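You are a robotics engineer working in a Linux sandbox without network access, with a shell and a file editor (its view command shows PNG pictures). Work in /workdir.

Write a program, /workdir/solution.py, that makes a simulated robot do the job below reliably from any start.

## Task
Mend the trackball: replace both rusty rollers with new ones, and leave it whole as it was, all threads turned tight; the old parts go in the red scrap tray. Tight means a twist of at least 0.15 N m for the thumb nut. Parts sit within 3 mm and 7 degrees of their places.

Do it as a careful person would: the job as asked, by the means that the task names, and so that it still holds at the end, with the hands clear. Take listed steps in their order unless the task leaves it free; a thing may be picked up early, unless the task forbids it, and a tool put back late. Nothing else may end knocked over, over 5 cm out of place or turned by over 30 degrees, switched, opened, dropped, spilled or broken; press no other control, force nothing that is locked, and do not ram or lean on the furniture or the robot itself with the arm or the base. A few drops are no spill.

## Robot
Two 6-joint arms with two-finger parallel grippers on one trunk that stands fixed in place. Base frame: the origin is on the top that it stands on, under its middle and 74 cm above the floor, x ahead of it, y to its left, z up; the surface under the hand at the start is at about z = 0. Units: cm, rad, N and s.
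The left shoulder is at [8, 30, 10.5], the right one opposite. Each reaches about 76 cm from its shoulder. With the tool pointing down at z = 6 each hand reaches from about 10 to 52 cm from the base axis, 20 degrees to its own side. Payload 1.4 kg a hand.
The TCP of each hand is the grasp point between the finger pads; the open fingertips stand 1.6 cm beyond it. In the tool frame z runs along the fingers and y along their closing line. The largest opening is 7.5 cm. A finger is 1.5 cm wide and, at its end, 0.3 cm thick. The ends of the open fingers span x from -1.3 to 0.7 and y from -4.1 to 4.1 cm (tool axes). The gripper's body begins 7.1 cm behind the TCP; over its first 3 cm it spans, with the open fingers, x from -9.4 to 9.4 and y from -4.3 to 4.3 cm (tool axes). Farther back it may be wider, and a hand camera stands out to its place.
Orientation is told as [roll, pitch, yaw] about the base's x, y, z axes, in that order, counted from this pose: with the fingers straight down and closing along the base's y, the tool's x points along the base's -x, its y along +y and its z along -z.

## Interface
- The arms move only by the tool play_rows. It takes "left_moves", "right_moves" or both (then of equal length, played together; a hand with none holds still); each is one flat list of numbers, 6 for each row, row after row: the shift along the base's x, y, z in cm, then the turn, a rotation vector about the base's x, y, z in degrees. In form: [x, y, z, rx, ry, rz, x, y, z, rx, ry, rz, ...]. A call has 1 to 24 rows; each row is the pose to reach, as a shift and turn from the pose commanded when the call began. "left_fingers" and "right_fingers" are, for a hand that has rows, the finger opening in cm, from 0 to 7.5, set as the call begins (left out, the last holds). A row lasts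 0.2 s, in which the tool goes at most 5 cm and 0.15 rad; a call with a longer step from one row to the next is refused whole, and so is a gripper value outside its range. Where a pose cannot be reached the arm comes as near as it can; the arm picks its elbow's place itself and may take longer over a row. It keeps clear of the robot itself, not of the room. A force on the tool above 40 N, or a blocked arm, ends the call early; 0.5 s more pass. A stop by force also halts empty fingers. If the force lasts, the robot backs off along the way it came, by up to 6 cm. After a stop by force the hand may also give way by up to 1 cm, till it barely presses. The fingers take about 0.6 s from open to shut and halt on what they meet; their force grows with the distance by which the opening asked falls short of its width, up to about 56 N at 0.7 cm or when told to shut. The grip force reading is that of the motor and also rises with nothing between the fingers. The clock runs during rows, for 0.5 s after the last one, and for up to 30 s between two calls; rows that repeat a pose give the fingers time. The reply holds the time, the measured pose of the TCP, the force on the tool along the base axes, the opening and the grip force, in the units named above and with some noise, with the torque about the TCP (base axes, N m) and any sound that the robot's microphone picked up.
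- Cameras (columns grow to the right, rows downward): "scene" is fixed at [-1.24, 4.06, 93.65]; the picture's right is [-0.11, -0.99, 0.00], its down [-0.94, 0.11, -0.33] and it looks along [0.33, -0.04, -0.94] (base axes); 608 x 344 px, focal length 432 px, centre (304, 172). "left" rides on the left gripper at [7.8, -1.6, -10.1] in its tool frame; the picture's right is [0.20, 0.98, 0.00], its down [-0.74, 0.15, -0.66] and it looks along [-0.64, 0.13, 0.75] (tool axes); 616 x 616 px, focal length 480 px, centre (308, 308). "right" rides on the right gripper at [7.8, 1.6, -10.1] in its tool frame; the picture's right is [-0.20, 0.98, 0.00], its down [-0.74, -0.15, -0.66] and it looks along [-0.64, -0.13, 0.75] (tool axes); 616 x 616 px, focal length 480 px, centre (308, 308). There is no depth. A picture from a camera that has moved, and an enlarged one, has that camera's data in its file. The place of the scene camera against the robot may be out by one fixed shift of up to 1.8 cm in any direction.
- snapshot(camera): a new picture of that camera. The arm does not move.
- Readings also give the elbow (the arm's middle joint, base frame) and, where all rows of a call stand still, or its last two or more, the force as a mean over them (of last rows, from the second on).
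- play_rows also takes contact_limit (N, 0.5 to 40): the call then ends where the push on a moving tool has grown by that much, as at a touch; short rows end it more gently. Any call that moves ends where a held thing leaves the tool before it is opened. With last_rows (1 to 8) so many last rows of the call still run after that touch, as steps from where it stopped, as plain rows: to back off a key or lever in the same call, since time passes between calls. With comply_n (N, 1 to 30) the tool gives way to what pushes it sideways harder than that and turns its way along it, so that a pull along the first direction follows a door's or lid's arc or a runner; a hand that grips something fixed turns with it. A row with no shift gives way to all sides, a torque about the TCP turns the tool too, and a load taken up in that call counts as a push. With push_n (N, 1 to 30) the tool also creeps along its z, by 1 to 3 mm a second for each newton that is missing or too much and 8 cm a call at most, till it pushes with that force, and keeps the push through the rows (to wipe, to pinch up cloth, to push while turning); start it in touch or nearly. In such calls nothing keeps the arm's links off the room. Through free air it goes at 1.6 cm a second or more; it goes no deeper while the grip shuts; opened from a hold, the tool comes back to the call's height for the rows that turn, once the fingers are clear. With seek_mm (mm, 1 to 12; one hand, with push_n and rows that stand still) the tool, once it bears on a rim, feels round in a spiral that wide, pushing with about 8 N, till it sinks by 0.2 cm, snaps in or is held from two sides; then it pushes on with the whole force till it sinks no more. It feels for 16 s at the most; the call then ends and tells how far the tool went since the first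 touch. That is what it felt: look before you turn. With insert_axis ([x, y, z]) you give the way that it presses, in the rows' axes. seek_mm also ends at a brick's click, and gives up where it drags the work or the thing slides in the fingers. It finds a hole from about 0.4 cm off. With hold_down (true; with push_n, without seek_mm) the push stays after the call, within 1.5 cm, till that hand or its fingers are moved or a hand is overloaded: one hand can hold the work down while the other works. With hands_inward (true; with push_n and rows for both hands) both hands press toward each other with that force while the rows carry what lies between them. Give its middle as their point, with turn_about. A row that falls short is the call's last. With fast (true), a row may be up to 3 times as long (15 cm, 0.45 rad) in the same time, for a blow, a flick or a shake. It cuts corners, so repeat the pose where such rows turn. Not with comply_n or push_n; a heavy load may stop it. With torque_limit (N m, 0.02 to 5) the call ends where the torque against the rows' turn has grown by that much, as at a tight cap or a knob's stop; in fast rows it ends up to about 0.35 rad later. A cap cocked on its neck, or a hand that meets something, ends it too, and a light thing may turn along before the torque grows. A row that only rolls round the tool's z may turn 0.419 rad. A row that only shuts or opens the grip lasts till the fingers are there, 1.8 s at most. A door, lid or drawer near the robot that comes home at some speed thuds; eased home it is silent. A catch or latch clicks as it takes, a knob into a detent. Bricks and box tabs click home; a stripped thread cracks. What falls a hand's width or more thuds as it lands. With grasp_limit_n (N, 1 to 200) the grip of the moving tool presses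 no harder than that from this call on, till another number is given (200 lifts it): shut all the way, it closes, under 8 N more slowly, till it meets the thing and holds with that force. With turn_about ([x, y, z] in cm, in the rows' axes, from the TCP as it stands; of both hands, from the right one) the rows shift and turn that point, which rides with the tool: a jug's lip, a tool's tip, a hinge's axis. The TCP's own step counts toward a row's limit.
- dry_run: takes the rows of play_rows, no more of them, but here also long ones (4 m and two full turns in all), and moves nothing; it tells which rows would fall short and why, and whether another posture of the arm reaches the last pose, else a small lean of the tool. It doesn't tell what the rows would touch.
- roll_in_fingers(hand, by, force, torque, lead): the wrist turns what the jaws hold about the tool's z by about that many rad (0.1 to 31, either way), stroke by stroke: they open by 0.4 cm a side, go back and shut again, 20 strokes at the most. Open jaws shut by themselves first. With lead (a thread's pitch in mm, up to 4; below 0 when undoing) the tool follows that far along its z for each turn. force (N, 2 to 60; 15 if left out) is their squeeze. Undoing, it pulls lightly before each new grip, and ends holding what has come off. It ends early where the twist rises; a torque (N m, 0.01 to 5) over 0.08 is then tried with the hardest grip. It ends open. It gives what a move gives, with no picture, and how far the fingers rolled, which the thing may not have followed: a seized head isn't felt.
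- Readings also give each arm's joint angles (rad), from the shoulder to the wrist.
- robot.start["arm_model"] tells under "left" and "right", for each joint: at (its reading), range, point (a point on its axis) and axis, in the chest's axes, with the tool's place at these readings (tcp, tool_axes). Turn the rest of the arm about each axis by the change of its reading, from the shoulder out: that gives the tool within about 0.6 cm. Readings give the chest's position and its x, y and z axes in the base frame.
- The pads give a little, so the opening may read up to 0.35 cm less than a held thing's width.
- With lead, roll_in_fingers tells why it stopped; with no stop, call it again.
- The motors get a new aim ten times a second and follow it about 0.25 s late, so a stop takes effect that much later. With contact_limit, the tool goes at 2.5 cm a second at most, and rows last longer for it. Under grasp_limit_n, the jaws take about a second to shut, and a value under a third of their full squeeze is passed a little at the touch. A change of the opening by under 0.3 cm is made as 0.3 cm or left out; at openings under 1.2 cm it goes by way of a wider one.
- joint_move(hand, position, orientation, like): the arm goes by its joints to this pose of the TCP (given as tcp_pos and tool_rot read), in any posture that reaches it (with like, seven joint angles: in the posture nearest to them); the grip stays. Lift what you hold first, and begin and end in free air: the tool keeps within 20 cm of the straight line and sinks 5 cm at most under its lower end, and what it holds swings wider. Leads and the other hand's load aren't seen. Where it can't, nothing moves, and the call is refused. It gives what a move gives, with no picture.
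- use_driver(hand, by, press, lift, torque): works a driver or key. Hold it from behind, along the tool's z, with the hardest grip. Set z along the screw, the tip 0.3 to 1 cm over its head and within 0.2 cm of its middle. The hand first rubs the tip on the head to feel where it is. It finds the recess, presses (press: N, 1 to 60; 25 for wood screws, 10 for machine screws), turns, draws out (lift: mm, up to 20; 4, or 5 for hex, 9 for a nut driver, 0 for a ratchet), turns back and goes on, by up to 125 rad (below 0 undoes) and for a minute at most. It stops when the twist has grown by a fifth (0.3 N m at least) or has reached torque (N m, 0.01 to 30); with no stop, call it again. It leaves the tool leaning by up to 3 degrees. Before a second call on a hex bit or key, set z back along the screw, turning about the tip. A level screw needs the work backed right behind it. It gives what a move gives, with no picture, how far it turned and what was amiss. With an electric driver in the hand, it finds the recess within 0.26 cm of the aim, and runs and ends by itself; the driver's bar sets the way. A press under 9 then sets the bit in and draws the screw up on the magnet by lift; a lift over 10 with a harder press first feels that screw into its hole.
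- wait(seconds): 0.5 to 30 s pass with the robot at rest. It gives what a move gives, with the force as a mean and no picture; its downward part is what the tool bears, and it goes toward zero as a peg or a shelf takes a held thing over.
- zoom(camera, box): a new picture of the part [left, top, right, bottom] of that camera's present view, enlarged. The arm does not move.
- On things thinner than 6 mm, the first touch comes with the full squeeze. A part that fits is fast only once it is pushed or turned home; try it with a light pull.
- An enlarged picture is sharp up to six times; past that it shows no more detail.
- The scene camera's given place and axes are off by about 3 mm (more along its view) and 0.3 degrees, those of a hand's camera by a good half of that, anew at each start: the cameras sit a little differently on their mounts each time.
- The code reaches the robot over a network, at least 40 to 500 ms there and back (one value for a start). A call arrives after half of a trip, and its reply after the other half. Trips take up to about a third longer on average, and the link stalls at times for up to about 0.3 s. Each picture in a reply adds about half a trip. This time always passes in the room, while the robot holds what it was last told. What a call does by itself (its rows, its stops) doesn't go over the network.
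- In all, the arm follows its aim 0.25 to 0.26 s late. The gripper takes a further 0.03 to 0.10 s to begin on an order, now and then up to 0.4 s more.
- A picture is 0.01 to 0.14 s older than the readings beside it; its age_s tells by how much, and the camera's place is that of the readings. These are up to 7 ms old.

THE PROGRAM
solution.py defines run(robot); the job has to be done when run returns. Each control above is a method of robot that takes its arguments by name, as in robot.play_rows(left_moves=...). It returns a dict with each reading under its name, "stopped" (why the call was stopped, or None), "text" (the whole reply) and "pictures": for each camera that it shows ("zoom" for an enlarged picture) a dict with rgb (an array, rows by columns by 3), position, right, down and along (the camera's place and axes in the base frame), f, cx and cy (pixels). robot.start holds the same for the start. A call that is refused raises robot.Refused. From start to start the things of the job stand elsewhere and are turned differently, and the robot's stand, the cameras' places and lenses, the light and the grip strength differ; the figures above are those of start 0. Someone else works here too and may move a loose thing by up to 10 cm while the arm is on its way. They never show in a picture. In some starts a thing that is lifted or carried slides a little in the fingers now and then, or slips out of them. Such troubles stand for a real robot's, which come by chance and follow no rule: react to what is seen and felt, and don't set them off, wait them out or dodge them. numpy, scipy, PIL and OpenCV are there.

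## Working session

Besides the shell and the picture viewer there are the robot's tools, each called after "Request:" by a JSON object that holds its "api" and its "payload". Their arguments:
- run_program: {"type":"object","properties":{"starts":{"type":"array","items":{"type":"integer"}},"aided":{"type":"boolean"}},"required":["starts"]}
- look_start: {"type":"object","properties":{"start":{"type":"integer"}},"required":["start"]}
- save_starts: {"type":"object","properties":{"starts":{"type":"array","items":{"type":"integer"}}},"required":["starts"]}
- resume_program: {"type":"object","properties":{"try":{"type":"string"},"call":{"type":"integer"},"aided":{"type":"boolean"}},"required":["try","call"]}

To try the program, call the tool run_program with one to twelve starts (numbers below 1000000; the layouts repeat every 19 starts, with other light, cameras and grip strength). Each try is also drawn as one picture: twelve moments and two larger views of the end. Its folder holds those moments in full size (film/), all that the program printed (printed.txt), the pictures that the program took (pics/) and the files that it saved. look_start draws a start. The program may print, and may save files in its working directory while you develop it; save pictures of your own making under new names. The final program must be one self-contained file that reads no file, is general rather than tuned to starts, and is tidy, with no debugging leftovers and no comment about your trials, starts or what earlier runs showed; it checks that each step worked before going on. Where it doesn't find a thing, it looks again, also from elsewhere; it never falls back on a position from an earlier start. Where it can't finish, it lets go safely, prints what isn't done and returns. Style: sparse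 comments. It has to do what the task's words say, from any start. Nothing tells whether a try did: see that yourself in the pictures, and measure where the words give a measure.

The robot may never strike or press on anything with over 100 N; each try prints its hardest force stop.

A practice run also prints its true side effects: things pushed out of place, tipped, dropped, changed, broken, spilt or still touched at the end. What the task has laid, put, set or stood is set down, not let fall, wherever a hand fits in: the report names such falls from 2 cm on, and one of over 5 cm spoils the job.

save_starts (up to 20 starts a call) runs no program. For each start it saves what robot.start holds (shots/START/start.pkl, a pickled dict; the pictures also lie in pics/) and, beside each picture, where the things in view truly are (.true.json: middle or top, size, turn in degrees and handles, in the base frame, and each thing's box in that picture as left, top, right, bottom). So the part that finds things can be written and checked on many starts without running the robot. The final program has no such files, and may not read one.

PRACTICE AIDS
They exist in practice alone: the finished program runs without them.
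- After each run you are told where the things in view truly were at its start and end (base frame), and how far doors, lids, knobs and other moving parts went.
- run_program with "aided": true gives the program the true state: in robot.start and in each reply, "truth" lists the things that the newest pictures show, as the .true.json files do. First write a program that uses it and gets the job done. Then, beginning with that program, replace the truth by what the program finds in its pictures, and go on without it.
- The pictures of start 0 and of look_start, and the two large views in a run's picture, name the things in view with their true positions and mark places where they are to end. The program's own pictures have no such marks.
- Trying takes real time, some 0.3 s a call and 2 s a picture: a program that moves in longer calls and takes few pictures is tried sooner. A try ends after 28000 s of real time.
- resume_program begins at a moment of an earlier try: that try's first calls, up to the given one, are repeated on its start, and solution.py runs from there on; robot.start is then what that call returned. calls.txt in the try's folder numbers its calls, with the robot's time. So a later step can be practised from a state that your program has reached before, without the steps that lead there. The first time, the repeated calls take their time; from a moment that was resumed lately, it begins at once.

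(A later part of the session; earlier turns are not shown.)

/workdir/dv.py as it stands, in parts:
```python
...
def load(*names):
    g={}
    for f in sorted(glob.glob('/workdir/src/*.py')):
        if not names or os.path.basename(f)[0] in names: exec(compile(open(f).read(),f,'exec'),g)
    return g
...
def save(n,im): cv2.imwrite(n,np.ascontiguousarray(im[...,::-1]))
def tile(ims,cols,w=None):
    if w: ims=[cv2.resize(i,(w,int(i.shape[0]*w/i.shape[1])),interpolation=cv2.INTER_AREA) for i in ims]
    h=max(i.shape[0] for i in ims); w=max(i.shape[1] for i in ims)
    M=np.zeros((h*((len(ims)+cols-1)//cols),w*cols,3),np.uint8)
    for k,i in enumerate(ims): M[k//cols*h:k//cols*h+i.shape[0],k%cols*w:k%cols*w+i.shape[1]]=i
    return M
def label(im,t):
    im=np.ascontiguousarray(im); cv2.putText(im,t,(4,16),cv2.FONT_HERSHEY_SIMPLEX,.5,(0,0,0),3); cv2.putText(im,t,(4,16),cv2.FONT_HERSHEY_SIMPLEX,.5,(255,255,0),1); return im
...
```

```bash
cd /workdir; cat harness.py show.py lg.py ed.py; cat exp.py | head -50
```

```text
import pickle, numpy as np, cv2, os, sys, time, io, functools
import job, dv
np.set_printoptions(precision=2,suppress=True,linewidth=170)
class Rec:
    """Wraps the robot: counts calls, keeps replies."""
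    def __init__(s,robot,n=0):
        s.r=robot; s.start=robot.start; s.Refused=robot.Refused; s.n=n; s.log=[]; s.t=0
    def __getattr__(s,name):
        f=getattr(s.r,name)
        def call(**kw):
            s.n+=1
            r=f(**kw); s.t=r.get('time',s.t)
            s.log.append((s.n,name,kw,{k:v for k,v in r.items() if k!='pictures'}))
            ex=[l for l in r['text'].split('\n') if not l.startswith(('left_','right_','chest','time','stops so far')) and 'allow a turn' not in l]
            if name not in('snapshot','zoom') and (ex or r['stopped']): say('!!',name,r['stopped'],' | '.join(ex)[:300])
            return r
        return call
REC=[None]; LOG=[None]
def say(*a):
    if LOG[0] is None: LOG[0]=open('trace.txt','a',buffering=1)
    print('#%d'%(REC[0].n if REC[0] else 0),*a,file=LOG[0])
def named():
    out={}
    for k,v in vars(job).items():
        if isinstance(v,job.Part): out[k]=v; out[k+'.shape']=v.shape
        elif isinstance(v,job.Shape): out[k]=v
    for k in ('CRADLES','INSIDE'):
        for i,x in enumerate(getattr(job,k)): out['%s%d'%(k,i)]=x[0]
    out['IDLER0']=job.IDLER[0]
    return out
class P(pickle.Pickler):
    def persistent_id(s,o):
        if isinstance(o,Rec): return 'robot'
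        if isinstance(o,(job.Part,job.Shape)):
            for k,v in named().items():
                if v is o: return k
class U(pickle.Unpickler):
    def persistent_load(s,k): return REC[0] if k=='robot' else named()[k]
def dump(o,path): P(open(path,'wb')).dump(o)
def load(path): return U(open(path,'rb')).load()
def keep(tag,**things):
    def strip(v):
        if isinstance(v,job.View):
            return dict(view=1,png=cv2.imencode('.png',v.rgb)[1],f=v.f,middle=v.middle,pose=v.pose.copy(),free=cv2.imencode('.png',v.free)[1],screens=[(s,M) for s,M,_ in v.screens.items])
        if isinstance(v,(list,tuple)): return [strip(x) for x in v]
        return v
    dump({k:strip(v) for k,v in things.items()},'k%04d_%s.pkl'%(REC[0].n,tag))
def unstrip(v):
    if isinstance(v,dict) and 'png' in v:
        P=v['pose']; w=job.View(dict(rgb=cv2.imdecode(v['png'],-1),f=v['f'],cx=v['middle'][0]+.5,cy=v['middle'][1]+.5,position=P[:3,3],right=P[:3,0],down=P[:3,1],along=P[:3,2]))
        w.free=cv2.imdecode(v['free'],-1); w.screens=job.Group(v['screens']); return w
    if isinstance(v,list): return [unstrip(x) for x in v]
    return v
def fetch(path): return {k:unstrip(v) for k,v in load(path).items()}
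def checkpoint(name,state):
    dump((REC[0].n,state),'cp_%s.pkl'%name); say('CHECKPOINT',name,'t=%.0f'%REC[0].t)
def restore(path,robot):
    REC[0]=Rec(robot); n,state=load(path); REC[0].n=n; return state
D=np.r_[1,1,1,57.3,57.3,57.3]
def fmt(v): return '['+' '.join('%.2f'%x if i<3 else '%.1f'%x for i,x in enumerate(v))+']'
def where(M): return '(%.2f %.2f %.2f y%.0f)'%(*M[:3,3],np.degrees(job.heading(M[:3,0])))
def tool(M): return '(%.2f %.2f %.2f y%.0f l%.0f)'%(*M[:3,3],np.degrees(job.wrap(job.facing(M))),np.degrees(np.arccos(min(1,-M[2,2]))))
def ft(a): return 'F%s T%s w%.2f g%.0f'%(a.reply[a.hand+'_wrist_force'],a.reply[a.hand+'_ft_torque'],a.width,a.reply[a.hand+'_gripper_force'])
LAST={}
def hook(cls,name):
    def deco(g):
        f=getattr(cls,name)
        @functools.wraps(f)
        def w(*a,**k): return g(f,*a,**k)
        setattr(cls,name,w)
    return deco
def instrument():
    J,A=job.Job,job.Arm
    @hook(A,'sight')
    def _(f,a,view,shape,*r):
        t=a.tool; o=f(a,view,shape,*r); LAST['sight']=(LAST.get('sight','')+' ar ' if r[0] else 'case ')+('%.2f/%d'%(o.quality,o.count)+fmt(job.gap(a.tool,t)*D) if o else '-'); LAST['view']=view; return o
    @hook(A,'settle')
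    def _(f,a,goal,*r):
        n=REC[0].n; e0=job.gap(goal,a.tool); o=f(a,goal,*r); say('   settle z%.2f'%goal[2,3],fmt(e0[:3]),'->',fmt(o*D),'n%d'%(REC[0].n-n),ft(a)); return o
    @hook(A,'grip')
    def _(f,a,*r):
        o=f(a,*r); say('   grip',r,tool(a.tool),ft(a)); return o
    @hook(J,'travel')
    def _(f,j,*r):
        t=REC[0].t; f(j,*r); say('  travel',j.arm.hand,tool(j.arm.tool),'%.1fs'%(REC[0].t-t))
    @hook(J,'peer')
    def _(f,j,*r,**k):
        v=f(j,*r,**k); say('  peer',r,LAST.get('sight') if v else None)
        if v: keep('peer',view=v,items=j.case()+job.AROUND)
        return v
    @hook(J,'spot')
    def _(f,j,view,t):
        t0=time.process_time(); o=f(j,view,t); say('  spot',t.part.name,o and ('%.2f/%.2f'%(o.quality,o.share),where(o.pose)),'%.1fs'%(time.process_time()-t0))
        keep('spot',view=view,items=[(t.part.shape,o.pose)] if o else []); return o
    @hook(J,'locate')
    def _(f,j,t,*r):
        M=t.pose; o=None
        try: o=f(j,t,*r); return o
        finally:
            say('  locate',t.part.name,o and '%.2f/%.2f'%(o.quality,o.share),o and fmt(job.gap(o.pose,M)*D),where(t.pose),'seated'*t.seated,LAST['sight'])
            keep('locate',view=LAST['view'],items=[(t.part.shape,o.pose if o else M)]+j.case(t)+job.AROUND)
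    @hook(J,'check_load')
    def _(f,j,*r,**k):
        H=j.held; o=None; t=j.load
        try: o=f(j,*r,**k); return o
        finally:
            say('  load',t.part.name,o and '%.2f/%.2f'%(o.quality,o.share),fmt(job.gap(j.held,H)*D),where(t.pose),'w%.2f'%j.arm.width,LAST['sight'])
            keep('load',view=LAST['view'],items=[(t.part.shape,t.pose)]+j.case(t)+job.AROUND)
    @hook(J,'gauge')
    def _(f,j,t):
        z=t.pose[2,3]-job.LID_Z; o=None
        try: o=f(j,t); return o
        finally:
            say('  gauge %.3f ->'%z,o and '%.3f'%o,LAST['sight']); keep('gauge',view=LAST['view'],items=[(t.part.shape,t.pose)]+j.case(t)+job.AROUND)
    @hook(J,'wind')
    def _(f,j,nut,held,end,*r,**k):
        o=f(j,nut,held,end,*r,**k)
        if k.get('opening',0)<3: say('   wind %.2f'%o,fmt(job.gap(j.arm.tool@held,nut.pose@job.flat(0,0,0,end))*D),ft(j.arm))
        return o
    @hook(J,'stud_from_hand')
    def _(f,j,nut):
        o=f(j,nut); say('   stud',o,tool(j.arm.tool),ft(j.arm)); return o
    @hook(J,'twist_home')
    def _(f,j):
        n=len(REC[0].log); o=f(j); say('   twist_home',o,[l[3][j.arm.hand+'_ft_torque'][2] for l in REC[0].log[n:]],tool(j.arm.tool),ft(j.arm)); return o
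    @hook(J,'recover')
    def _(f,j,**k):
        say('RECOVER',k); f(j,**k)
    def pr(*a): say('MISHAP',*a); print('#%d'%REC[0].n,*a)
    job.print=pr
def drive(robot,resume=None,until=None,after=None):
    instrument(); t0=time.time()
    if isinstance(resume,list):
        def when(p):
            d,c=p.split('/'); return [float(l.split('t=')[1]) for l in open('/workdir/runs/%s/trace.txt'%d) if 'CHECKPOINT '+c[3:-4]+' ' in l][0]
        resume=min(resume,key=lambda p:abs(when(p)-robot.start['time'])); print(resume)
    if resume: k0,j=restore('/workdir/runs/'+resume,robot)
    else: REC[0]=Rec(robot); j=job.Job(REC[0]); k0=0
    try:
        for k,(name,step,*things) in enumerate(j.steps()):
            if k<k0: continue
            checkpoint('%02d'%k,(k,j))
            if k==until: break
            say('STEP',k,name)
            if not j.attempt(step,*things): print('GAVE UP',name); say('GAVE UP'); break
        else: checkpoint('%02d'%(k+1),(k+1,j))
        if after: after(j)
        elif until is None: j.attempt(j.stand_clear)
    except Exception:
        import traceback; print(traceback.format_exc()[-300:]); say(traceback.format_exc())
    print('end step',k,'calls',REC[0].n,'sim %.0f wall %.0f cpu %.0f'%(REC[0].t,time.time()-t0,time.process_time()))
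    pickle.dump(REC[0].log,open('log.pkl','wb'))
from harness import *
import glob
# show.py run n1 n2 ... [w=..] [crop=l,t,r,b]
run=glob.glob('/workdir/runs/'+sys.argv[1]+'*')[0]; o=dict(a.split('=') for a in sys.argv[2:] if '=' in a); ims=[]
for n in [a for a in sys.argv[2:] if '=' not in a]:
  for f in sorted(glob.glob(run+'/k%04d_*.pkl'%int(n)))[:1]:
    d=fetch(f); v=d['view']; items=[tuple(i) for i in d['items']]
    v.screens=job.Group([])
    if 'raw' in o: items=[]
    elif len(items)>1: items=[items[0],(job.Group(items[1:]),job.HERE)]
    im=dv.overlay(v,items,2,tuple(map(int,o['crop'].split(','))) if 'crop' in o else (0,0,616,480),rad=float(o.get('rad',1.2)))
    ims.append(dv.label(cv2.resize(im,None,fx=int(o.get('w',500))/im.shape[1],fy=int(o.get('w',500))/im.shape[1],interpolation=cv2.INTER_AREA),os.path.basename(f)[1:-4]))
dv.save('/workdir/v/a.png',dv.tile(ims,min(len(ims),int(o.get('c',3)))))
import sys,glob,pickle,numpy as np
np.set_printoptions(precision=2,suppress=True,linewidth=190)
L=pickle.load(open(glob.glob('/workdir/runs/'+sys.argv[1]+'*/log.pkl')[0],'rb'))
for n,name,kw,r in L:
    if int(sys.argv[2])<=n<=int(sys.argv[3]) and name=='play_rows':
        h='left' if 'left_moves' in kw else 'right'; m=np.reshape(kw[h+'_moves'],(-1,6))
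        print(n,h[0],len(m),m[-1],'->',r[h+'_tcp_pos'],np.round(np.array(r[h+'_joint angles'])[[0,1,3,4,5,6]]*1000).astype(int),r[h+'_wrist_force'],r[h+'_ft_torque'][2],r[h+'_width'])
def edit(p,*pairs):
    p='/workdir/'+p; s=open(p).read()
    for a,b in pairs:
        assert s.count(a)==1,(p,a,s.count(a))
        s=s.replace(a,b)
    open(p,'w').write(s)
def swap(p,a,b,new):
    p='/workdir/'+p; s=open(p).read(); i=s.index(a); j=s.index(b,i) if b else len(s); open(p,'w').write(s[:i]+new+s[j:])
```

```bash
cd /workdir; cat dv.py; python - <<'E'
import pickle,glob,numpy as np
for f in sorted(glob.glob('shots/*/start.pkl'),key=lambda s:int(s.split('/')[1])):
    s=pickle.load(open(f,'rb')); p=s['pictures']['scene']
    print(f.split('/')[1],np.round(p['position'],0),np.round(p['along'],2),round(p['f']),p['rgb'].shape)
E
```

```text
import pickle,glob,json,time,sys,os
def load(*names):
    g={}
    for f in sorted(glob.glob('/workdir/src/*.py')):
        if not names or os.path.basename(f)[0] in names: exec(compile(open(f).read(),f,'exec'),g)
    return g
import cv2, numpy as np
def overlay(view,items,s=2,crop=None,rad=.9):
    im=cv2.resize(view.rgb,None,fx=s,fy=s,interpolation=cv2.INTER_CUBIC)
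    cols=[(0,255,0),(255,0,255),(255,255,0),(0,255,255),(255,0,0)]
    for k,(shape,M) in enumerate(items):
        E=view.edges(shape,M)
        for u in view.project(E[:,:3]@M[:3,:3].T+M[:3,3]):
            cv2.circle(im,tuple(((u+.5)*s*16-8).astype(int)),int(16*rad),cols[k%5],-1,cv2.LINE_AA,4)
    cs,_=cv2.findContours(cv2.resize(1-view.free,None,fx=s,fy=s,interpolation=cv2.INTER_NEAREST),cv2.RETR_LIST,cv2.CHAIN_APPROX_NONE)
    cv2.drawContours(im,cs,-1,(255,0,0),1)
    if crop is not None: im=im[int(crop[1]*s):int(crop[3]*s),int(crop[0]*s):int(crop[2]*s)]
    return im
def save(n,im): cv2.imwrite(n,np.ascontiguousarray(im[...,::-1]))
def tile(ims,cols,w=None):
    if w: ims=[cv2.resize(i,(w,int(i.shape[0]*w/i.shape[1])),interpolation=cv2.INTER_AREA) for i in ims]
    h=max(i.shape[0] for i in ims); w=max(i.shape[1] for i in ims)
    M=np.zeros((h*((len(ims)+cols-1)//cols),w*cols,3),np.uint8)
    for k,i in enumerate(ims): M[k//cols*h:k//cols*h+i.shape[0],k%cols*w:k%cols*w+i.shape[1]]=i
    return M
def label(im,t):
    im=np.ascontiguousarray(im); cv2.putText(im,t,(4,16),cv2.FONT_HERSHEY_SIMPLEX,.5,(0,0,0),3); cv2.putText(im,t,(4,16),cv2.FONT_HERSHEY_SIMPLEX,.5,(255,255,0),1); return im
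np.set_printoptions(precision=2,suppress=True,linewidth=170)
def plot(series,w=560,h=170,title=''):
    im=np.full((h,w,3),255,np.uint8); cols=[(0,0,0),(220,0,0),(0,140,0),(0,0,220),(200,0,200),(0,160,160)]
    lo=min(np.min(s) for s in series); hi=max(np.max(s) for s in series)+1e-9
    for k,s in enumerate(series):
        P=np.c_[np.linspace(5,w-5,len(s)),h-5-(np.array(s)-lo)/(hi-lo)*(h-25)].astype(np.int32)
        cv2.polylines(im,[P],False,cols[k%6],1,cv2.LINE_AA)
        for p in P: cv2.circle(im,tuple(p),2,cols[k%6],-1)
    cv2.putText(im,'%s [%.3g, %.3g]'%(title,lo,hi),(4,14),cv2.FONT_HERSHEY_SIMPLEX,.45,(0,0,0),1); return im
def bundle(g,build,p0,sig,obs,reaches=(4,3,2,2,2),verbose=True):
    """obs: list of [view, pose, slack(6), extra]; build(params, extra)->Shape. Edge points are matched by index."""
    nudge,apply,inv=g['nudge'],g['apply'],np.linalg.inv
    names=list(p0); p=np.array([p0[k] for k in names],float); P0=p.copy(); s=np.array([sig.get(k,.1) if isinstance(sig,dict) else sig for k in names])
    G0=[o[1].copy() for o in obs]; U=[np.zeros(6) for o in obs]
    def alledges(sh,eye): return np.vstack(sh.lines+[e for so in sh.solids if so.step for e in so.edges(eye)])
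    for reach in reaches:
        S=np.diag(1/s**2); b=-(p-P0)/s**2; keep=[]; qs=[]
        for i,o in enumerate(obs):
            v,M,sl,ex=o; eye=apply(inv(M),v.pose[:3,3]); sh=build(dict(zip(names,p)),ex); E=alledges(sh,eye)
            ok=v.shows(v.project(apply(M,E[:,:3])))
            if sh.solids: ok&=~sh.hides(eye,E[:,:3])
            for other,N in v.screens: ok&=~other.hides(apply(inv(N),v.pose[:3,3]),apply(inv(N)@M,E[:,:3]))
            if ok.sum()<5: keep.append(None); continue
            uv,n=v.normals(E[ok],M); d,w=v.offsets(uv,n,reach); qs.append(np.mean(w*np.exp(-.5*(d/1.2)**2)))
            Jp=[]
            for k in range(len(p)):
                for eps in (1e-5,-1e-5):
                    pp=p.copy(); pp[k]+=eps; E2=alledges(build(dict(zip(names,pp)),ex),eye)
                    if len(E2)==len(E): break
                Jp.append(((v.project(apply(M,E2[ok,:3]))-uv)*n).sum(1)/eps if len(E2)==len(E) else 0*d)
            Jp=np.array(Jp).T
            Jx=np.array([((v.project(apply(nudge(M,np.eye(6)[k]*1e-5),E[ok,:3]))-uv)*n).sum(1)/1e-5*sl[k] for k in range(6)]).T
            k=.5*w/(1+(d/(.5*reach))**2)**2
            A=Jx.T@(Jx*k[:,None])+np.eye(6); B=Jx.T@(Jp*k[:,None]); c=Jx.T@(k*d)-U[i]; Ai=inv(A)
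            S+=Jp.T@(Jp*k[:,None])-B.T@Ai@B; b+=Jp.T@(k*d)-B.T@Ai@c; keep.append((Ai,B,c))
        dp=np.linalg.solve(S,b); p+=dp
        for i,o in enumerate(obs):
            if keep[i]: Ai,B,c=keep[i]; U[i]+=Ai@(c-B@dp); o[1]=nudge(G0[i],U[i]*o[2])
    sd=np.sqrt(np.diag(inv(S)))
    if verbose: print('quality %.3f'%np.mean(qs),', '.join('%s=%.3f(%.3f)'%(k,a,b) for k,a,b in zip(names,p,sd)))
    return dict(zip(names,p)),[u*o[2] for u,o in zip(U,obs)]
0 [-1.  4. 94.] [ 0.33 -0.04 -0.94] 432 (344, 608, 3)
1 [-20.  56.  62.] [ 0.62 -0.59 -0.51] 473 (344, 608, 3)
2 [-3. -1. 90.] [ 0.36  0.   -0.93] 473 (344, 608, 3)
3 [ 10.  -1. 101.] [ 0.19  0.   -0.98] 413 (344, 608, 3)
4 [  7.   1. 101.] [ 0.16  0.02 -0.99] 366 (344, 608, 3)
5 [-12.  36.  83.] [ 0.5  -0.46 -0.74] 473 (344, 608, 3)
6 [-21.  64. 108.] [ 0.41 -0.49 -0.77] 473 (344, 608, 3)
7 [-4.  2. 96.] [ 0.29 -0.01 -0.96] 421 (344, 608, 3)
8 [-23.  11. 125.] [ 0.4  -0.14 -0.9 ] 473 (344, 608, 3)
9 [-40.  77.  75.] [ 0.57 -0.65 -0.51] 473 (344, 608, 3)
10 [ 1.  7. 96.] [ 0.29 -0.04 -0.96] 413 (344, 608, 3)
11 [ -3. -38.  88.] [ 0.36  0.43 -0.83] 473 (344, 608, 3)
12 [ 11. -11.  99.] [ 0.18  0.05 -0.98] 335 (344, 608, 3)
13 [  8.   1. 100.] [ 0.17  0.   -0.99] 386 (344, 608, 3)
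14 [-1.  4. 96.] [ 0.32 -0.03 -0.95] 422 (344, 608, 3)
15 [  4. -10.  93.] [ 0.34  0.15 -0.93] 473 (344, 608, 3)
16 [-19.  12. 132.] [ 0.37 -0.12 -0.92] 473 (344, 608, 3)
17 [16. 76. 45.] [ 0.14 -0.91 -0.39] 473 (344, 608, 3)
18 [-5. -9. 98.] [ 0.34  0.09 -0.94] 441 (344, 608, 3)
44 [-44.  75.  81.] [ 0.61 -0.58 -0.54] 473 (344, 608, 3)
45 [10. 78. 37.] [ 0.15 -0.95 -0.28] 473 (344, 608, 3)
100 [-8. 45. 80.] [ 0.44 -0.56 -0.7 ] 473 (344, 608, 3)
101 [-19.  64. 109.] [ 0.39 -0.5  -0.78] 473 (344, 608, 3)
102 [-7. -2. 95.] [ 0.33  0.01 -0.94] 425 (344, 608, 3)
103 [-41.  70.  87.] [ 0.53 -0.61 -0.59] 473 (344, 608, 3)
104 [ 9.  2. 97.] [ 0.19  0.   -0.98] 419 (344, 608, 3)
105 [ 12. -12.  98.] [ 0.24  0.17 -0.96] 435 (344, 608, 3)
106 [ 0. 44. 84.] [ 0.4  -0.52 -0.76] 473 (344, 608, 3)
107 [-14.  37.  81.] [ 0.48 -0.51 -0.72] 473 (344, 608, 3)
108 [ 11. -18.  99.] [ 0.21  0.2  -0.96] 377 (344, 608, 3)
109 [ 1. 12. 96.] [ 0.34 -0.18 -0.92] 473 (344, 608, 3)
110 [-8.  2. 62.] [ 0.56  0.17 -0.81] 255 (344, 608, 3)
111 [-15.  44.  82.] [ 0.49 -0.54 -0.68] 473 (344, 608, 3)
112 [ 4.  3. 97.] [ 0.25 -0.02 -0.97] 432 (344, 608, 3)
113 [-18.  65. 110.] [ 0.38 -0.52 -0.76] 473 (344, 608, 3)
114 [12.  4. 97.] [ 0.17 -0.02 -0.99] 404 (344, 608, 3)
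115 [-0.  1. 98.] [ 0.26 -0.   -0.97] 448 (344, 608, 3)
116 [12. 69. 50.] [ 0.22 -0.85 -0.48] 473 (344, 608, 3)
117 [-5.  5. 97.] [ 0.35 -0.04 -0.94] 449 (344, 608, 3)
118 [  8.  -4. 101.] [ 0.19 -0.01 -0.98] 337 (344, 608, 3)
119 [ 0. 47. 82.] [ 0.34 -0.54 -0.77] 473 (344, 608, 3)
120 [-4. 11. 96.] [ 0.29 -0.04 -0.96] 407 (344, 608, 3)
121 [ 2. -4. 98.] [ 0.25  0.01 -0.97] 377 (344, 608, 3)
122 [-11.  -0.  93.] [ 0.37 -0.   -0.93] 438 (344, 608, 3)
123 [-7. -3. 93.] [ 0.36  0.02 -0.93] 473 (344, 608, 3)
124 [-11.  -1. 130.] [ 0.3   0.01 -0.95] 473 (344, 608, 3)
125 [-8. 43. 81.] [ 0.49 -0.5  -0.71] 473 (344, 608, 3)
126 [-4. 47. 80.] [ 0.34 -0.57 -0.75] 473 (344, 608, 3)
127 [-24. 144.  62.] [ 0.37 -0.88 -0.29] 473 (344, 608, 3)
128 [ 9. -4. 99.] [ 0.19  0.01 -0.98] 381 (344, 608, 3)
129 [ 4. 72. 39.] [ 0.32 -0.89 -0.32] 473 (344, 608, 3)
130 [-25.  74. 101.] [ 0.43 -0.61 -0.66] 473 (344, 608, 3)
131 [11. -9. 98.] [ 0.21  0.07 -0.97] 398 (344, 608, 3)
132 [-19.  59.  62.] [ 0.54 -0.66 -0.52] 473 (344, 608, 3)
133 [12.  4. 97.] [ 0.16 -0.02 -0.99] 408 (344, 608, 3)
134 [ 5. 11. 99.] [ 0.23 -0.15 -0.96] 473 (344, 608, 3)
135 [ -4. -32.  82.] [ 0.36  0.44 -0.82] 473 (344, 608, 3)
136 [ 3. 14. 99.] [ 0.3  -0.12 -0.95] 443 (344, 608, 3)
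137 [ -9.   5. 133.] [ 0.3  -0.03 -0.95] 473 (344, 608, 3)
```

```bash
cd /workdir; ls runs/021_start44 runs/021_start44/pics | head -40; cat runs/021_start44/pics/000_scene.json; cat runs/021_start45/pics/000_scene.json
```

```text
runs/021_start44:
calls.txt
cp_00.pkl
cp_01.pkl
film
film.png
log.pkl
pics
printed.txt
solution.py
trace.txt

runs/021_start44/pics:
000_left.json
000_left.png
000_right.json
000_right.png
000_scene.json
000_scene.png
003_scene.json
003_scene.png
004_scene.json
004_scene.png
005_scene.json
005_scene.png
006_scene.json
006_scene.png
007_scene.json
007_scene.png
008_scene.json
008_scene.png
009_scene.json
009_scene.png
010_scene.json
010_scene.png
{"position": [-43.85, 75.32, 80.87], "right": [-0.686, -0.7276, 0.0], "down": [-0.3939, 0.3714, -0.8408], "along": [0.6118, -0.5767, -0.5414], "f": 472.6, "cx": 304.0, "cy": 172.0, "age_s": 0.028}{"position": [10.25, 77.77, 36.84], "right": [-0.988, -0.1547, 0.0], "down": [-0.0427, 0.2729, -0.9611], "along": [0.1487, -0.9495, -0.2762], "f": 472.6, "cx": 304.0, "cy": 172.0, "age_s": 0.112}
```

```bash
cd /workdir; python - <<'E'
import cv2,dv,numpy as np
fs=['runs/021_start44/pics/000_scene.png','runs/021_start44/pics/003_scene.png','runs/021_start45/pics/000_scene.png','runs/021_start45/pics/003_scene.png']
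import glob
for s in (1,17,127,129): fs+=glob.glob('shots/%d/pics/*scene.png'%s)[:1] or glob.glob('shots/%d/*scene*.png'%s)[:1]
print(fs)
dv.save('v/a.png',dv.tile([dv.label(cv2.imread(f)[...,::-1],f) for f in fs],2))
E
```

```text
['runs/021_start44/pics/000_scene.png', 'runs/021_start44/pics/003_scene.png', 'runs/021_start45/pics/000_scene.png', 'runs/021_start45/pics/003_scene.png', 'shots/1/pics/000_scene.png', 'shots/17/pics/000_scene.png', 'shots/127/pics/000_scene.png', 'shots/129/pics/000_scene.png']
```

View /workdir/v/a.png

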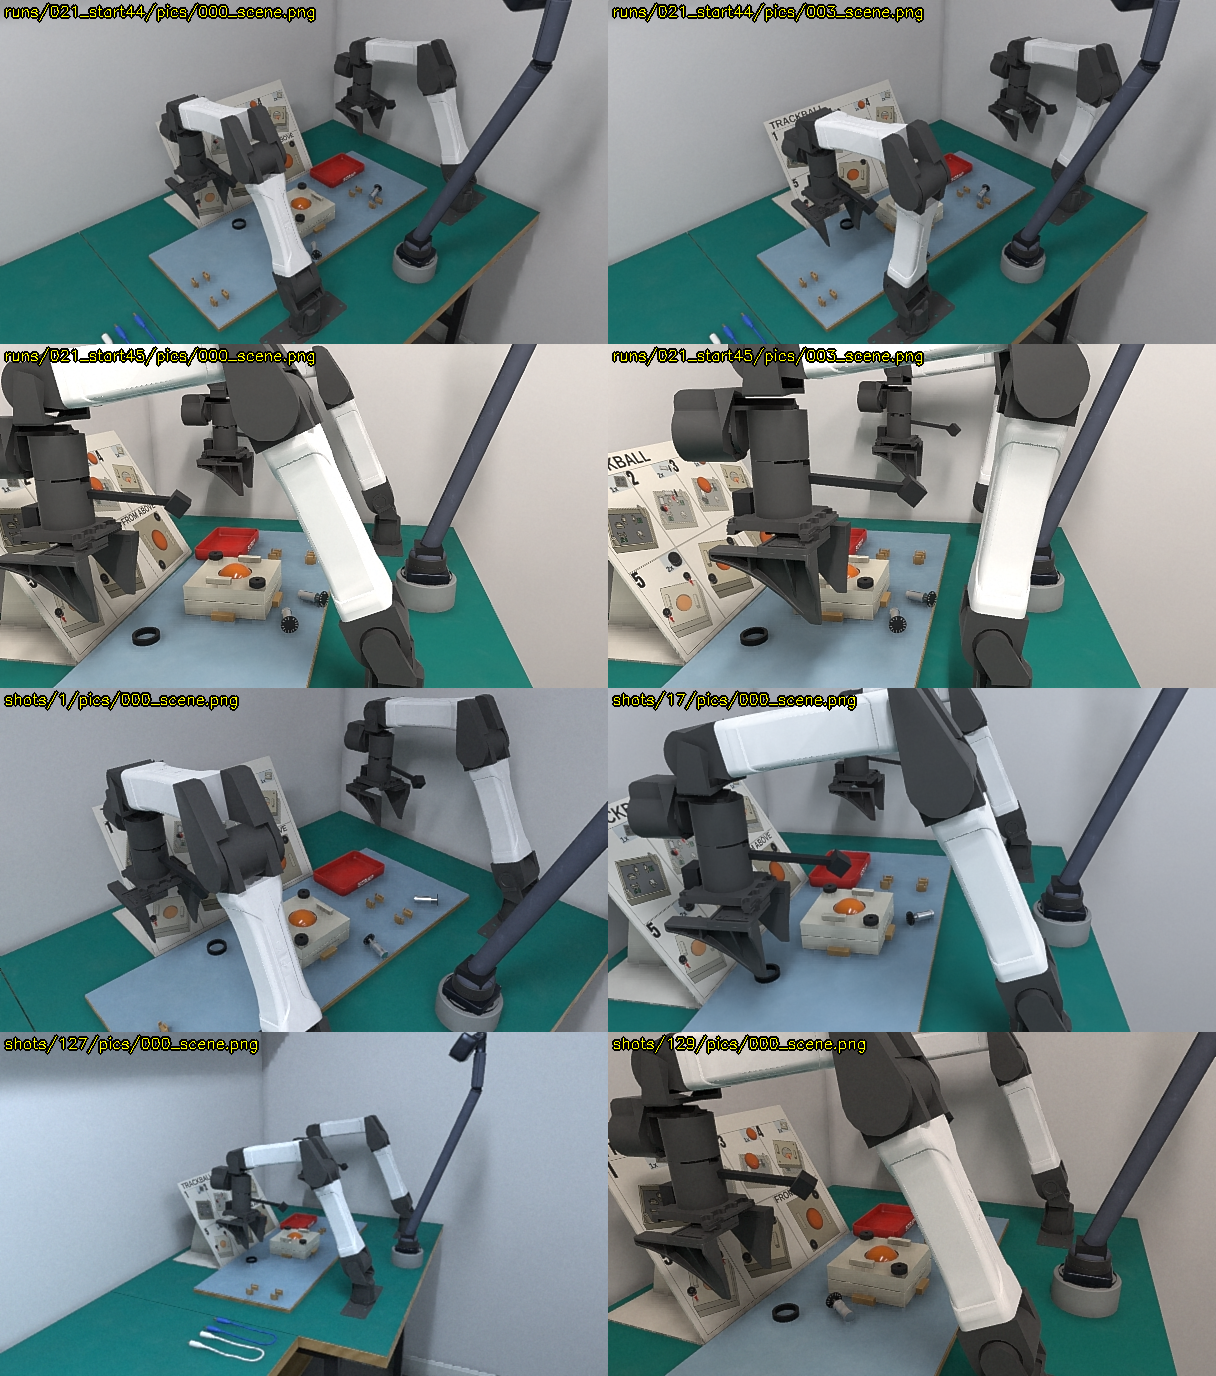

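```bash
cd /workdir; for s in 38 40 42 46 47; do echo == $s; grep -E "MISHAP|GAVE|CHECKPOINT" runs/021_start$s/trace.txt | cut -c1-70 | awk '{printf "%s; ", $0} END {print ""}' | sed 's/CHECKPOINT/CP/g; s/MISHAP//g; s/t=[0-9]*//g'; done
```

```text
== 38
#0 CP 00 ; #2 CP 01 ; #3 CP 02 ; #9 CP 03 ; #98 CP 04 ; #174 CP 05 ; #197 CP 06 ; #226 CP 07 ; #234  Mishap: the hand was stopped on its way down; #256  Mishap: a scrap tray is not where it was; #267  Mishap: a rusty roller is not where it was; #276  Mishap: a rusty roller is not where it was; #327  Mishap: a rusty roller is not where it was; #393 CP 08 ; #417  Mishap: the fingers missed a rusty roller; #441  Mishap: a scrap tray is not where it was; #452  Mishap: a rusty roller is not where it was; #461 CP 09 ; #514 CP 10 ; #532  Mishap: a new roller is not properly in the hand; #583 CP 11 ; #622 CP 12 ; #668 CP 13 ; #791 CP 14 ; #954 CP 15 ; #957  Mishap: a rusty roller is not where it was; #963  Mishap: a rusty roller is not where it was; #1023 CP 16 ; #1026  Mishap: a rusty roller is not where it was; #1035 CP 17 ; 
== 40
#0 CP 00 ; #2 CP 01 ; #3 CP 02 ; #59 CP 03 ; #133 CP 04 ; #214 CP 05 ; #231 CP 06 ; #261 CP 07 ; #293 CP 08 ; #316 CP 09 ; #354 CP 10 ; #356  Mishap: a new roller is not where it was; #375  Mishap: a new roller is not where it was; #395  Mishap: a new roller is not where it was; #414  Mishap: a new roller is not where it was; #427  Mishap: a new roller is not where it was; #445  Mishap: a new roller is not where it was; #463  Mishap: a new roller is not where it was; #475  Mishap: a new roller is not where it was; #475 GAVE UP; 
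== 42
#0 CP 00 ; #2 CP 01 ; #3 CP 02 ; #9 CP 03 ; #99 CP 04 ; #169 CP 05 ; #188 CP 06 ; #222 CP 07 ; #258  Mishap: a rusty roller is not where it was; #279  Mishap: a rusty roller is not where it was; #292 CP 08 ; #323  Mishap: a rusty roller is not where it was; #333  Mishap: a rusty roller is not where it was; #349  Mishap: a rusty roller is not where it was; #358  Mishap: a rusty roller is not where it was; #368 CP 09 ; #408 CP 10 ; #448 CP 11 ; #480 CP 12 ; #516 CP 13 ; #518  Mishap: a thumb nut is not where it was; #670  Mishap: the trackball was not where it had been; #675  Mishap: a nut is not on its stud; #700  Mishap: the arm was stopped on its way; #719  Mishap: the hand was stopped on its way down; #733  Mishap: the hand was stopped on its way down; #748  Mishap: the hand was stopped on its way down; #767  Mishap: the hand was stopped on its way down; #767 GAVE UP; 
== 46
#0 CP 00 ; #2 CP 01 ; #3 CP 02 ; #9 CP 03 ; #99 CP 04 ; #167 CP 05 ; #187 CP 06 ; #216 CP 07 ; #250  Mishap: a rusty roller is not where it was; #290  Mishap: the arm was stopped on its way; #307  Mishap: a rusty roller is not where it was; #324  Mishap: a rusty roller is not where it was; #364  Mishap: the arm was stopped on its way; #381  Mishap: a rusty roller is not where it was; #398  Mishap: a rusty roller is not where it was; #415  Mishap: a rusty roller is not where it was; #415 GAVE UP; 
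== 47
#0 CP 00 ; #2 CP 01 ; #3 CP 02 ; #9 CP 03 ; #90 CP 04 ; #169 CP 05 ; #189 CP 06 ; #214 CP 07 ; #253 CP 08 ; #282 CP 09 ; #325 CP 10 ; #329  Mishap: no hand can get at a new roller; #332  Mishap: a new roller is not where it was; #338  Mishap: a new roller is not where it was; #344  Mishap: a new roller is not where it was; #350  Mishap: a new roller is not where it was; #356  Mishap: a new roller is not where it was; #362  Mishap: a new roller is not where it was; #368  Mishap: a new roller is not where it was; #368 GAVE UP; 
```

```bash
cd /workdir; t() { awk -v a=$2 -v b=$3 '{n=substr($1,2)+0} n>=a && n<=b' runs/$1/trace.txt | cut -c1-${4:-170}; }; t 021_start42 516 530; echo ...; t 021_start42 610 680
```

```text
#516   locate cover 0.67/0.55 [-0.03 0.05 0.05 -0.0 0.0 0.1] (0.00 0.00 0.00 y0) seated case 0.67/230[0.00 -0.04 -0.01 0.1 -0.0 0.0]
#516 CHECKPOINT 13 t=876
#516 STEP 13 turning the nuts on tight
#517   travel left (-6.20 12.28 7.67 y-30 l0) 4.4s
#518   spot thumb nut None 0.3s
#518   locate thumb nut None None (-6.05 12.07 1.39 y0)  case 0.45/171[-0.08 -0.05 0.03 -0.1 -0.0 -0.1] ar 0.58/45[-0.02 0.05 0.04 0.1 -0.1 -0.1]
#518 MISHAP Mishap: a thumb nut is not where it was
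#518 RECOVER {'keep': True}
#519    grip (4.93,) (-6.32 12.30 7.75 y-30 l0) F[-0.3, -0.7, -0.5] T[0.02, 0.02, 0.06] w4.93 g0
#521   travel left (-8.63 13.34 13.00 y-28 l4) 2.4s
#522   peer (array([-6.05, 12.07]), 0) case 0.46/311[0.07 -0.11 -0.00 -0.1 -0.0 -0.1] ar 0.53/100[-0.03 0.03 0.03 0.0 -0.1 -0.0]
#522   spot thumb nut ('0.72/0.83', '(-10.39 18.30 1.38 y0)') 0.5s
#523   travel left (-10.31 18.48 7.80 y-60 l1) 4.6s
#524   locate thumb nut 0.62/1.00 [0.01 0.11 0.03 0.3 0.8 0.0] (-10.36 18.40 1.41 y0)  case 0.67/40[0.01 0.00 0.01 -0.0 -0.0 -0.0] ar 0.73/124[0.05 0.00 0.01 0.0 -0.1 -0.
#530    settle z5.16 [0.15 0.07 0.02] -> [-0.00 -0.04 0.03 -0.2 0.1 0.0] n5 F[1.8, -0.3, 0.4] T[-0.01, 0.05, -0.03] w3.73 g0
...
#610    wind -3.49 [-0.05 -0.13 -0.01 -0.3 0.1 0.7] F[2.1, -1.1, 2.3] T[-0.14, 0.05, 0.08] w2.27 g53
#613    settle z8.10 [-0.08 0.07 0.07] -> [-0.03 0.04 0.02 0.0 0.1 0.1] n1 F[0.6, -1.0, 0.5] T[0.0, -0.04, 0.01] w3.67 g0
#614    grip (0,) (-5.09 4.76 8.06 y69 l0) F[0.1, -0.7, 0.4] T[0.04, 0.01, 0.0] w2.30 g52
#615 !! play_rows stopped in row 15 (left hand): the torque grew by the amount asked; the commanded pose is now the measured one stopped in row 15 (left hand): the torque
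#615    wind -1.11 [-0.07 -0.11 -0.01 0.6 0.7 136.9] F[1.8, -0.3, 0.8] T[-0.02, 0.05, -0.12] w2.30 g53
#664    twist_home True [0.02, 0.15, 0.18, 0.23, 0.23, 0.24, 0.24, 0.24, 0.33, 0.35, 0.35, 0.36, 0.37, 0.36, 0.18, 0.29, 0.28, 0.32, 0.32, 0.32, 0.32, 0.31, 0.28, 0.23, 0
#665    grip (0,) (-4.77 5.89 8.18 y-60 l9) F[-1.9, -0.7, 1.3] T[0.25, -0.55, -0.08] w2.33 g53
#666    grip (3.7,) (-4.99 5.77 8.25 y-59 l9) F[-1.3, 0.3, 0.0] T[-0.02, 0.04, -0.04] w3.73 g0
#669   travel left (-6.17 25.11 15.12 y2 l2) 4.8s
#670   gauge 0.028 -> None case -
#670 MISHAP Mishap: the trackball was not where it had been
#670 RECOVER {'keep': True}
#671    grip (4.93,) (-6.14 25.07 15.12 y2 l2) F[0.4, -0.1, 0.2] T[-0.02, -0.03, 0.0] w4.93 g0
#673   travel left (-5.13 5.11 10.67 y-40 l0) 4.8s
#675   locate thumb nut 0.69/0.83 [-0.03 0.33 -0.12 -1.9 2.1 0.0] (-5.06 5.38 6.28 y-0)  case 0.40/324[0.03 -0.02 -0.04 0.1 -0.0 0.1] ar 0.62/171[-0.00 -0.01 0.01 0.0 -0.
#675   gauge 0.028 -> None case 0.40/324[0.03 -0.02 -0.04 0.1 -0.0 0.1] ar 0.62/171[-0.00 -0.01 0.01 0.0 -0.1 -0.0]
#675 MISHAP Mishap: a nut is not on its stud
#675 RECOVER {'keep': False}
#676    grip (4.93,) (-5.27 4.97 10.42 y-39 l1) F[0.0, 0.0, -1.3] T[0.02, 0.0, -0.05] w4.93 g0
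#678   travel left (-5.35 5.28 12.31 y-44 l1) 2.4s
#679   locate thumb nut 0.67/0.85 [0.01 0.03 -0.06 -1.1 1.8 -0.0] (-5.06 5.45 6.29 y-0)  case 0.46/391[0.02 -0.03 -0.17 0.2 0.3 0.3] ar 0.51/263[0.00 0.01 0.06 0.1 -0.3 -
```

```bash
cd /workdir; python lg.py 021_start42 612 666 | cut -c1-190; python - <<'E'
import pickle
L=pickle.load(open('/workdir/runs/021_start42/log.pkl','rb'))
print([r['left_ft_torque'] for n,_,_,r in L if 614<=n<=665])
E
cat runs/021_start42/printed.txt | tail -5; ls runs/021_start42/film
```

```text
613 l 1 [-0.07 -0.15 -0.02  0.14  0.73 -0.58] -> [26.33, 12.75, 7.86] [ 552  -21 2028 1154 1588 1721] [0.6, -1.0, 0.5] 0.01 3.67
614 l 2 [ 0.15 -0.12  0.05 -0.43 -0.5   0.07] -> [26.29, 12.74, 7.85] [ 552  -21 2028 1155 1588 1721] [0.1, -0.7, 0.4] 0.0 2.3
615 l 24 [   0.21    0.2     0.23   -1.18    2.73 -109.77] -> [26.25, 12.98, 8.02] [ 600  140 1857 1171 1576  660] [1.8, -0.3, 0.8] -0.12 2.3
616 l 1 [-0.01  0.11  0.   -0.03  0.03 -1.43] -> [26.23, 12.98, 8.02] [ 600  140 1859 1171 1576  658] [2.2, 0.1, 0.3] 0.02 2.3
617 l 1 [-0.    0.11  0.   -0.03  0.03 -1.43] -> [26.23, 12.99, 8.02] [ 602  141 1857 1171 1576  653] [0.5, -0.9, -0.1] 0.15 2.3
618 l 1 [ 0.    0.11  0.   -0.03  0.03 -1.43] -> [26.3, 13.04, 7.98] [ 599  141 1857 1169 1574  637] [-0.1, -1.6, -0.7] 0.18 2.3
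619 l 1 [ 0.    0.11  0.   -0.03  0.03 -1.43] -> [26.3, 13.05, 7.99] [ 600  140 1859 1168 1571  614] [1.2, -3.4, -0.8] 0.23 2.3
620 l 1 [ 0.01  0.11  0.   -0.03  0.03 -1.43] -> [26.31, 13.09, 7.98] [ 600  140 1859 1164 1569  592] [1.3, -3.4, 0.4] 0.23 2.3
621 l 1 [ 0.01  0.11  0.   -0.03  0.03 -1.43] -> [26.32, 13.12, 8.01] [ 600  140 1859 1164 1567  574] [1.5, -3.7, 0.9] 0.24 2.3
622 l 1 [ 0.01  0.11  0.   -0.03  0.03 -1.43] -> [26.33, 13.15, 8.02] [ 602  140 1859 1161 1566  548] [2.1, -3.1, 2.3] 0.24 2.3
623 l 1 [ 0.01  0.11  0.   -0.03  0.03 -1.43] -> [26.32, 13.2, 8.0] [ 600  141 1857 1161 1560  522] [-1.9, -2.5, -0.2] 0.24 2.3
624 l 1 [ 0.02  0.11  0.   -0.03  0.03 -1.43] -> [26.32, 13.24, 8.0] [ 602  140 1857 1161 1560  504] [-0.9, -2.5, -0.6] 0.33 2.3
625 l 1 [ 0.02  0.11  0.   -0.03  0.03 -1.43] -> [26.34, 13.24, 8.0] [ 602  141 1857 1157 1557  480] [-1.6, -2.0, -0.2] 0.35 2.3
626 l 1 [ 0.02  0.11  0.   -0.03  0.03 -1.43] -> [26.35, 13.32, 8.01] [ 602  141 1857 1157 1555  459] [-3.3, -0.9, -0.7] 0.35 2.3
627 l 1 [ 0.02  0.11  0.   -0.03  0.03 -1.43] -> [26.35, 13.32, 8.01] [ 606  140 1857 1155 1553  440] [-0.3, -3.0, 0.1] 0.36 2.32
628 l 1 [ 0.03  0.11  0.   -0.03  0.03 -1.43] -> [26.37, 13.34, 8.01] [ 606  140 1857 1154 1552  419] [-0.5, -4.0, 0.1] 0.37 2.32
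629 l 1 [ 0.03  0.11  0.   -0.03  0.03 -1.43] -> [26.38, 13.32, 8.02] [ 606  140 1857 1150 1546  393] [0.1, -5.4, 0.8] 0.36 2.32
630 l 1 [ 0.03  0.1   0.   -0.03  0.03 -1.43] -> [26.38, 13.37, 8.02] [ 607  140 1857 1148 1543  353] [-1.1, -5.7, 1.5] 0.18 2.33
631 l 1 [ 0.04  0.1   0.   -0.03  0.03 -1.43] -> [26.43, 13.4, 8.01] [ 609  140 1857 1147 1539  328] [1.0, -5.8, 2.1] 0.29 2.33
632 l 1 [ 0.04  0.1   0.   -0.03  0.03 -1.43] -> [26.42, 13.45, 8.01] [ 609  140 1857 1147 1538  311] [-1.6, -3.5, 0.7] 0.28 2.33
633 l 1 [ 0.04  0.1   0.   -0.03  0.03 -1.43] -> [26.41, 13.47, 8.03] [ 609  140 1857 1147 1532  288] [-1.6, -5.0, -0.6] 0.32 2.33
634 l 1 [ 0.04  0.1   0.   -0.03  0.03 -1.43] -> [26.42, 13.49, 8.03] [ 611  140 1857 1147 1531  264] [-2.6, -2.9, -0.3] 0.32 2.33
635 l 1 [ 0.05  0.1   0.   -0.03  0.03 -1.43] -> [26.42, 13.52, 8.04] [ 611  140 1855 1147 1527  243] [-5.6, -4.7, -1.3] 0.32 2.33
636 l 1 [ 0.05  0.1   0.   -0.03  0.03 -1.43] -> [26.45, 13.57, 8.05] [ 611  140 1855 1145 1524  216] [-4.8, -4.5, 0.1] 0.32 2.33
637 l 1 [ 0.05  0.1   0.   -0.03  0.03 -1.43] -> [26.45, 13.61, 8.06] [ 613  140 1855 1145 1520  190] [-4.7, -5.0, -0.7] 0.31 2.33
638 l 1 [ 0.05  0.1   0.   -0.03  0.03 -1.43] -> [26.46, 13.62, 8.04] [ 613  140 1855 1145 1517  166] [-3.8, -4.0, 0.2] 0.28 2.32
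639 l 1 [ 0.06  0.1   0.   -0.03  0.03 -1.43] -> [26.51, 13.62, 8.04] [ 613  140 1855 1141 1513  143] [0.8, -7.8, 2.6] 0.23 2.32
640 l 1 [ 0.06  0.09  0.   -0.03  0.03 -1.43] -> [26.48, 13.67, 8.04] [ 613  141 1855 1145 1508  117] [-5.0, -2.6, 0.2] 0.32 2.32
641 l 1 [ 0.06  0.09  0.   -0.03  0.03 -1.43] -> [26.55, 13.69, 8.02] [ 614  140 1855 1143 1504   93] [-2.7, -6.7, 0.6] 0.3 2.32
642 l 1 [ 0.06  0.09  0.   -0.03  0.03 -1.43] -> [26.55, 13.72, 8.03] [ 616  140 1855 1143 1504   70] [-2.0, -6.2, 1.9] 0.32 2.32
643 l 1 [ 0.06  0.09  0.   -0.03  0.03 -1.43] -> [26.57, 13.74, 8.06] [ 618  140 1855 1143 1501   42] [-1.8, -7.0, 1.9] 0.23 2.32
644 l 1 [ 0.07  0.09  0.   -0.03  0.03 -1.43] -> [26.6, 13.79, 8.07] [ 618  140 1855 1143 1496   14] [-1.3, -9.1, 2.3] 0.23 2.33
645 l 1 [ 0.07  0.09  0.   -0.03  0.03 -1.43] -> [26.58, 13.8, 8.07] [ 620  140 1854 1143 1494   -7] [-1.3, -9.0, 2.1] 0.35 2.33
646 l 1 [ 0.07  0.08  0.   -0.03  0.03 -1.43] -> [26.58, 13.83, 8.07] [ 621  140 1854 1145 1492  -24] [-4.1, -5.7, 1.5] 0.3 2.33
647 l 1 [ 0.07  0.08  0.   -0.03  0.03 -1.43] -> [26.6, 13.85, 8.07] [ 621  140 1854 1145 1489  -49] [-4.4, -6.5, 1.0] 0.31 2.33
648 l 1 [ 0.08  0.08  0.   -0.03  0.03 -1.43] -> [26.65, 13.86, 8.04] [ 621  140 1854 1145 1484  -73] [-4.2, -7.5, 1.2] 0.36 2.33
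649 l 1 [ 0.08  0.08 -0.   -0.03  0.03 -1.43] -> [26.65, 13.88, 8.04] [ 623  140 1854 1145 1484  -93] [-4.2, -7.7, 1.4] 0.36 2.33
650 l 1 [ 0.08  0.08 -0.   -0.03  0.03 -1.43] -> [26.67, 13.9, 8.05] [ 623  140 1854 1147 1480 -113] [-3.4, -8.5, 1.6] 0.44 2.33
651 l 1 [ 0.08  0.07 -0.   -0.03  0.03 -1.43] -> [26.68, 13.94, 8.06] [ 623  140 1854 1147 1477 -134] [-3.6, -9.4, 2.2] 0.4 2.33
652 l 1 [ 0.08  0.07 -0.   -0.03  0.03 -1.43] -> [26.69, 13.97, 8.07] [ 623  140 1854 1148 1471 -164] [-4.3, -9.4, 2.0] 0.43 2.34
653 l 1 [ 0.08  0.07 -0.   -0.03  0.03 -1.43] -> [26.73, 13.99, 8.06] [ 623  140 1854 1148 1466 -194] [-3.9, -8.3, 3.5] 0.29 2.34
654 l 1 [ 0.09  0.07 -0.   -0.03  0.03 -1.43] -> [26.72, 14.05, 8.09] [ 625  140 1852 1150 1464 -222] [-6.6, -7.0, 0.4] 0.32 2.34
655 l 1 [ 0.09  0.07 -0.   -0.03  0.03 -1.43] -> [26.73, 14.07, 8.09] [ 627  138 1852 1152 1461 -248] [-6.4, -7.2, 0.1] 0.3 2.34
656 l 1 [ 0.09  0.06 -0.   -0.03  0.03 -1.43] -> [26.77, 14.1, 8.09] [ 627  138 1852 1154 1457 -276] [-4.6, -7.3, 2.5] 0.28 2.34
657 l 1 [ 0.09  0.06 -0.   -0.03  0.03 -1.43] -> [26.85, 14.11, 8.09] [ 627  138 1852 1154 1452 -300] [-3.1, -10.4, 3.4] 0.27 2.32
658 l 1 [ 0.09  0.06 -0.   -0.03  0.03 -1.43] -> [26.85, 14.13, 8.09] [ 628  138 1852 1155 1452 -316] [-5.3, -8.7, 1.7] 0.29 2.34
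659 l 1 [ 0.09  0.06 -0.   -0.03  0.03 -1.43] -> [26.86, 14.15, 8.09] [ 628  138 1852 1157 1449 -339] [-7.1, -7.6, 1.4] 0.36 2.32
660 l 1 [ 0.1   0.05 -0.   -0.03  0.03 -1.43] -> [26.87, 14.17, 8.12] [ 628  138 1852 1159 1445 -360] [-6.4, -8.3, 1.1] 0.39 2.33
661 l 1 [ 0.1   0.05 -0.   -0.03  0.03 -1.43] -> [26.92, 14.18, 8.11] [ 630  138 1852 1159 1443 -389] [-4.6, -8.6, 2.4] 0.29 2.34
662 l 1 [ 0.1   0.05 -0.   -0.03  0.03 -1.43] -> [26.95, 14.23, 8.11] [ 630  138 1852 1161 1440 -410] [-6.1, -9.5, 2.0] 0.34 2.35
663 l 1 [ 0.1   0.05 -0.   -0.03  0.03 -1.43] -> [26.96, 14.24, 8.11] [ 630  138 1852 1162 1438 -428] [-7.1, -8.3, 2.4] 0.45 2.35
664 l 1 [ 0.1   0.04 -0.   -0.03  0.03 -1.43] -> [26.98, 14.26, 8.11] [ 632  138 1850 1164 1436 -449] [-7.8, -8.2, 1.8] 0.46 2.35
665 l 3 [-1.91 -3.1   0.11 -6.75  4.01  4.88] -> [26.88, 13.93, 8.15] [ 637  138 1848 1161 1429 -431] [-1.9, -0.7, 1.3] -0.08 2.33
666 l 2 [-0.1  -0.33  0.04 -0.42  0.16  0.78] -> [26.67, 13.81, 8.22] [ 639  138 1847 1166 1422 -421] [-1.3, 0.3, 0.0] -0.04 3.73
[[0.04, 0.01, 0.0], [-0.02, 0.05, -0.12], [0.01, 0.06, 0.02], [0.41, -0.02, 0.15], [0.4, 0.15, 0.18], [0.5, 0.14, 0.23], [0.48, 0.07, 0.23], [0.56, -0.01, 0.24], [0.58, 0.05, 0.24], [0.58, 0.01, 0.24], [0.56, 0.02, 0.33], [0.61, 0.04, 0.35], [0.52, 0.04, 0.35], [0.51, -0.05, 0.36], [0.55, -0.07, 0.37], [0.58, -0.01, 0.36], [0.58, 0.0, 0.18], [0.64, -0.19, 0.29], [0.63, -0.13, 0.28], [0.58, -0.23, 0.32], [0.56, 0.02, 0.32], [0.72, -0.04, 0.32], [0.53, -0.22, 0.32], [0.59, -0.19, 0.31], [0.47, -0.25, 0.28], [0.41, -0.16, 0.23], [0.41, -0.2, 0.32], [0.46, -0.17, 0.3], [0.55, -0.25, 0.32], [0.54, -0.31, 0.23], [0.48, -0.38, 0.23], [0.45, -0.47, 0.35], [0.45, -0.36, 0.3], [0.42, -0.5, 0.31], [0.41, -0.45, 0.36], [0.42, -0.4, 0.36], [0.51, -0.48, 0.44], [0.44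, -0.33, 0.4], [0.36, -0.47, 0.43], [0.34, -0.59, 0.29], [0.34, -0.59, 0.32], [0.32, -0.55, 0.3], [0.29, -0.6, 0.28], [0.31, -0.55, 0.27], [0.34, -0.52, 0.29], [0.35, -0.56, 0.36], [0.34, -0.58, 0.39], [0.33, -0.73, 0.29], [0.17, -0.62, 0.34], [0.23, -0.69, 0.45], [0.24, -0.68, 0.46], [0.25, -0.55, -0.08]]
#733 Mishap: the hand was stopped on its way down
#748 Mishap: the hand was stopped on its way down
#767 Mishap: the hand was stopped on its way down
GAVE UP turning the nuts on tight
end step 13 calls 768 sim 1279 wall 1790 cpu 174
00_0s.png
01_49s.png
02_85s.png
03_144s.png
04_202s.png
05_313s.png
06_432s.png
07_640s.png
08_755s.png
09_930s.png
10_1090s.png
11_1279s.png
```

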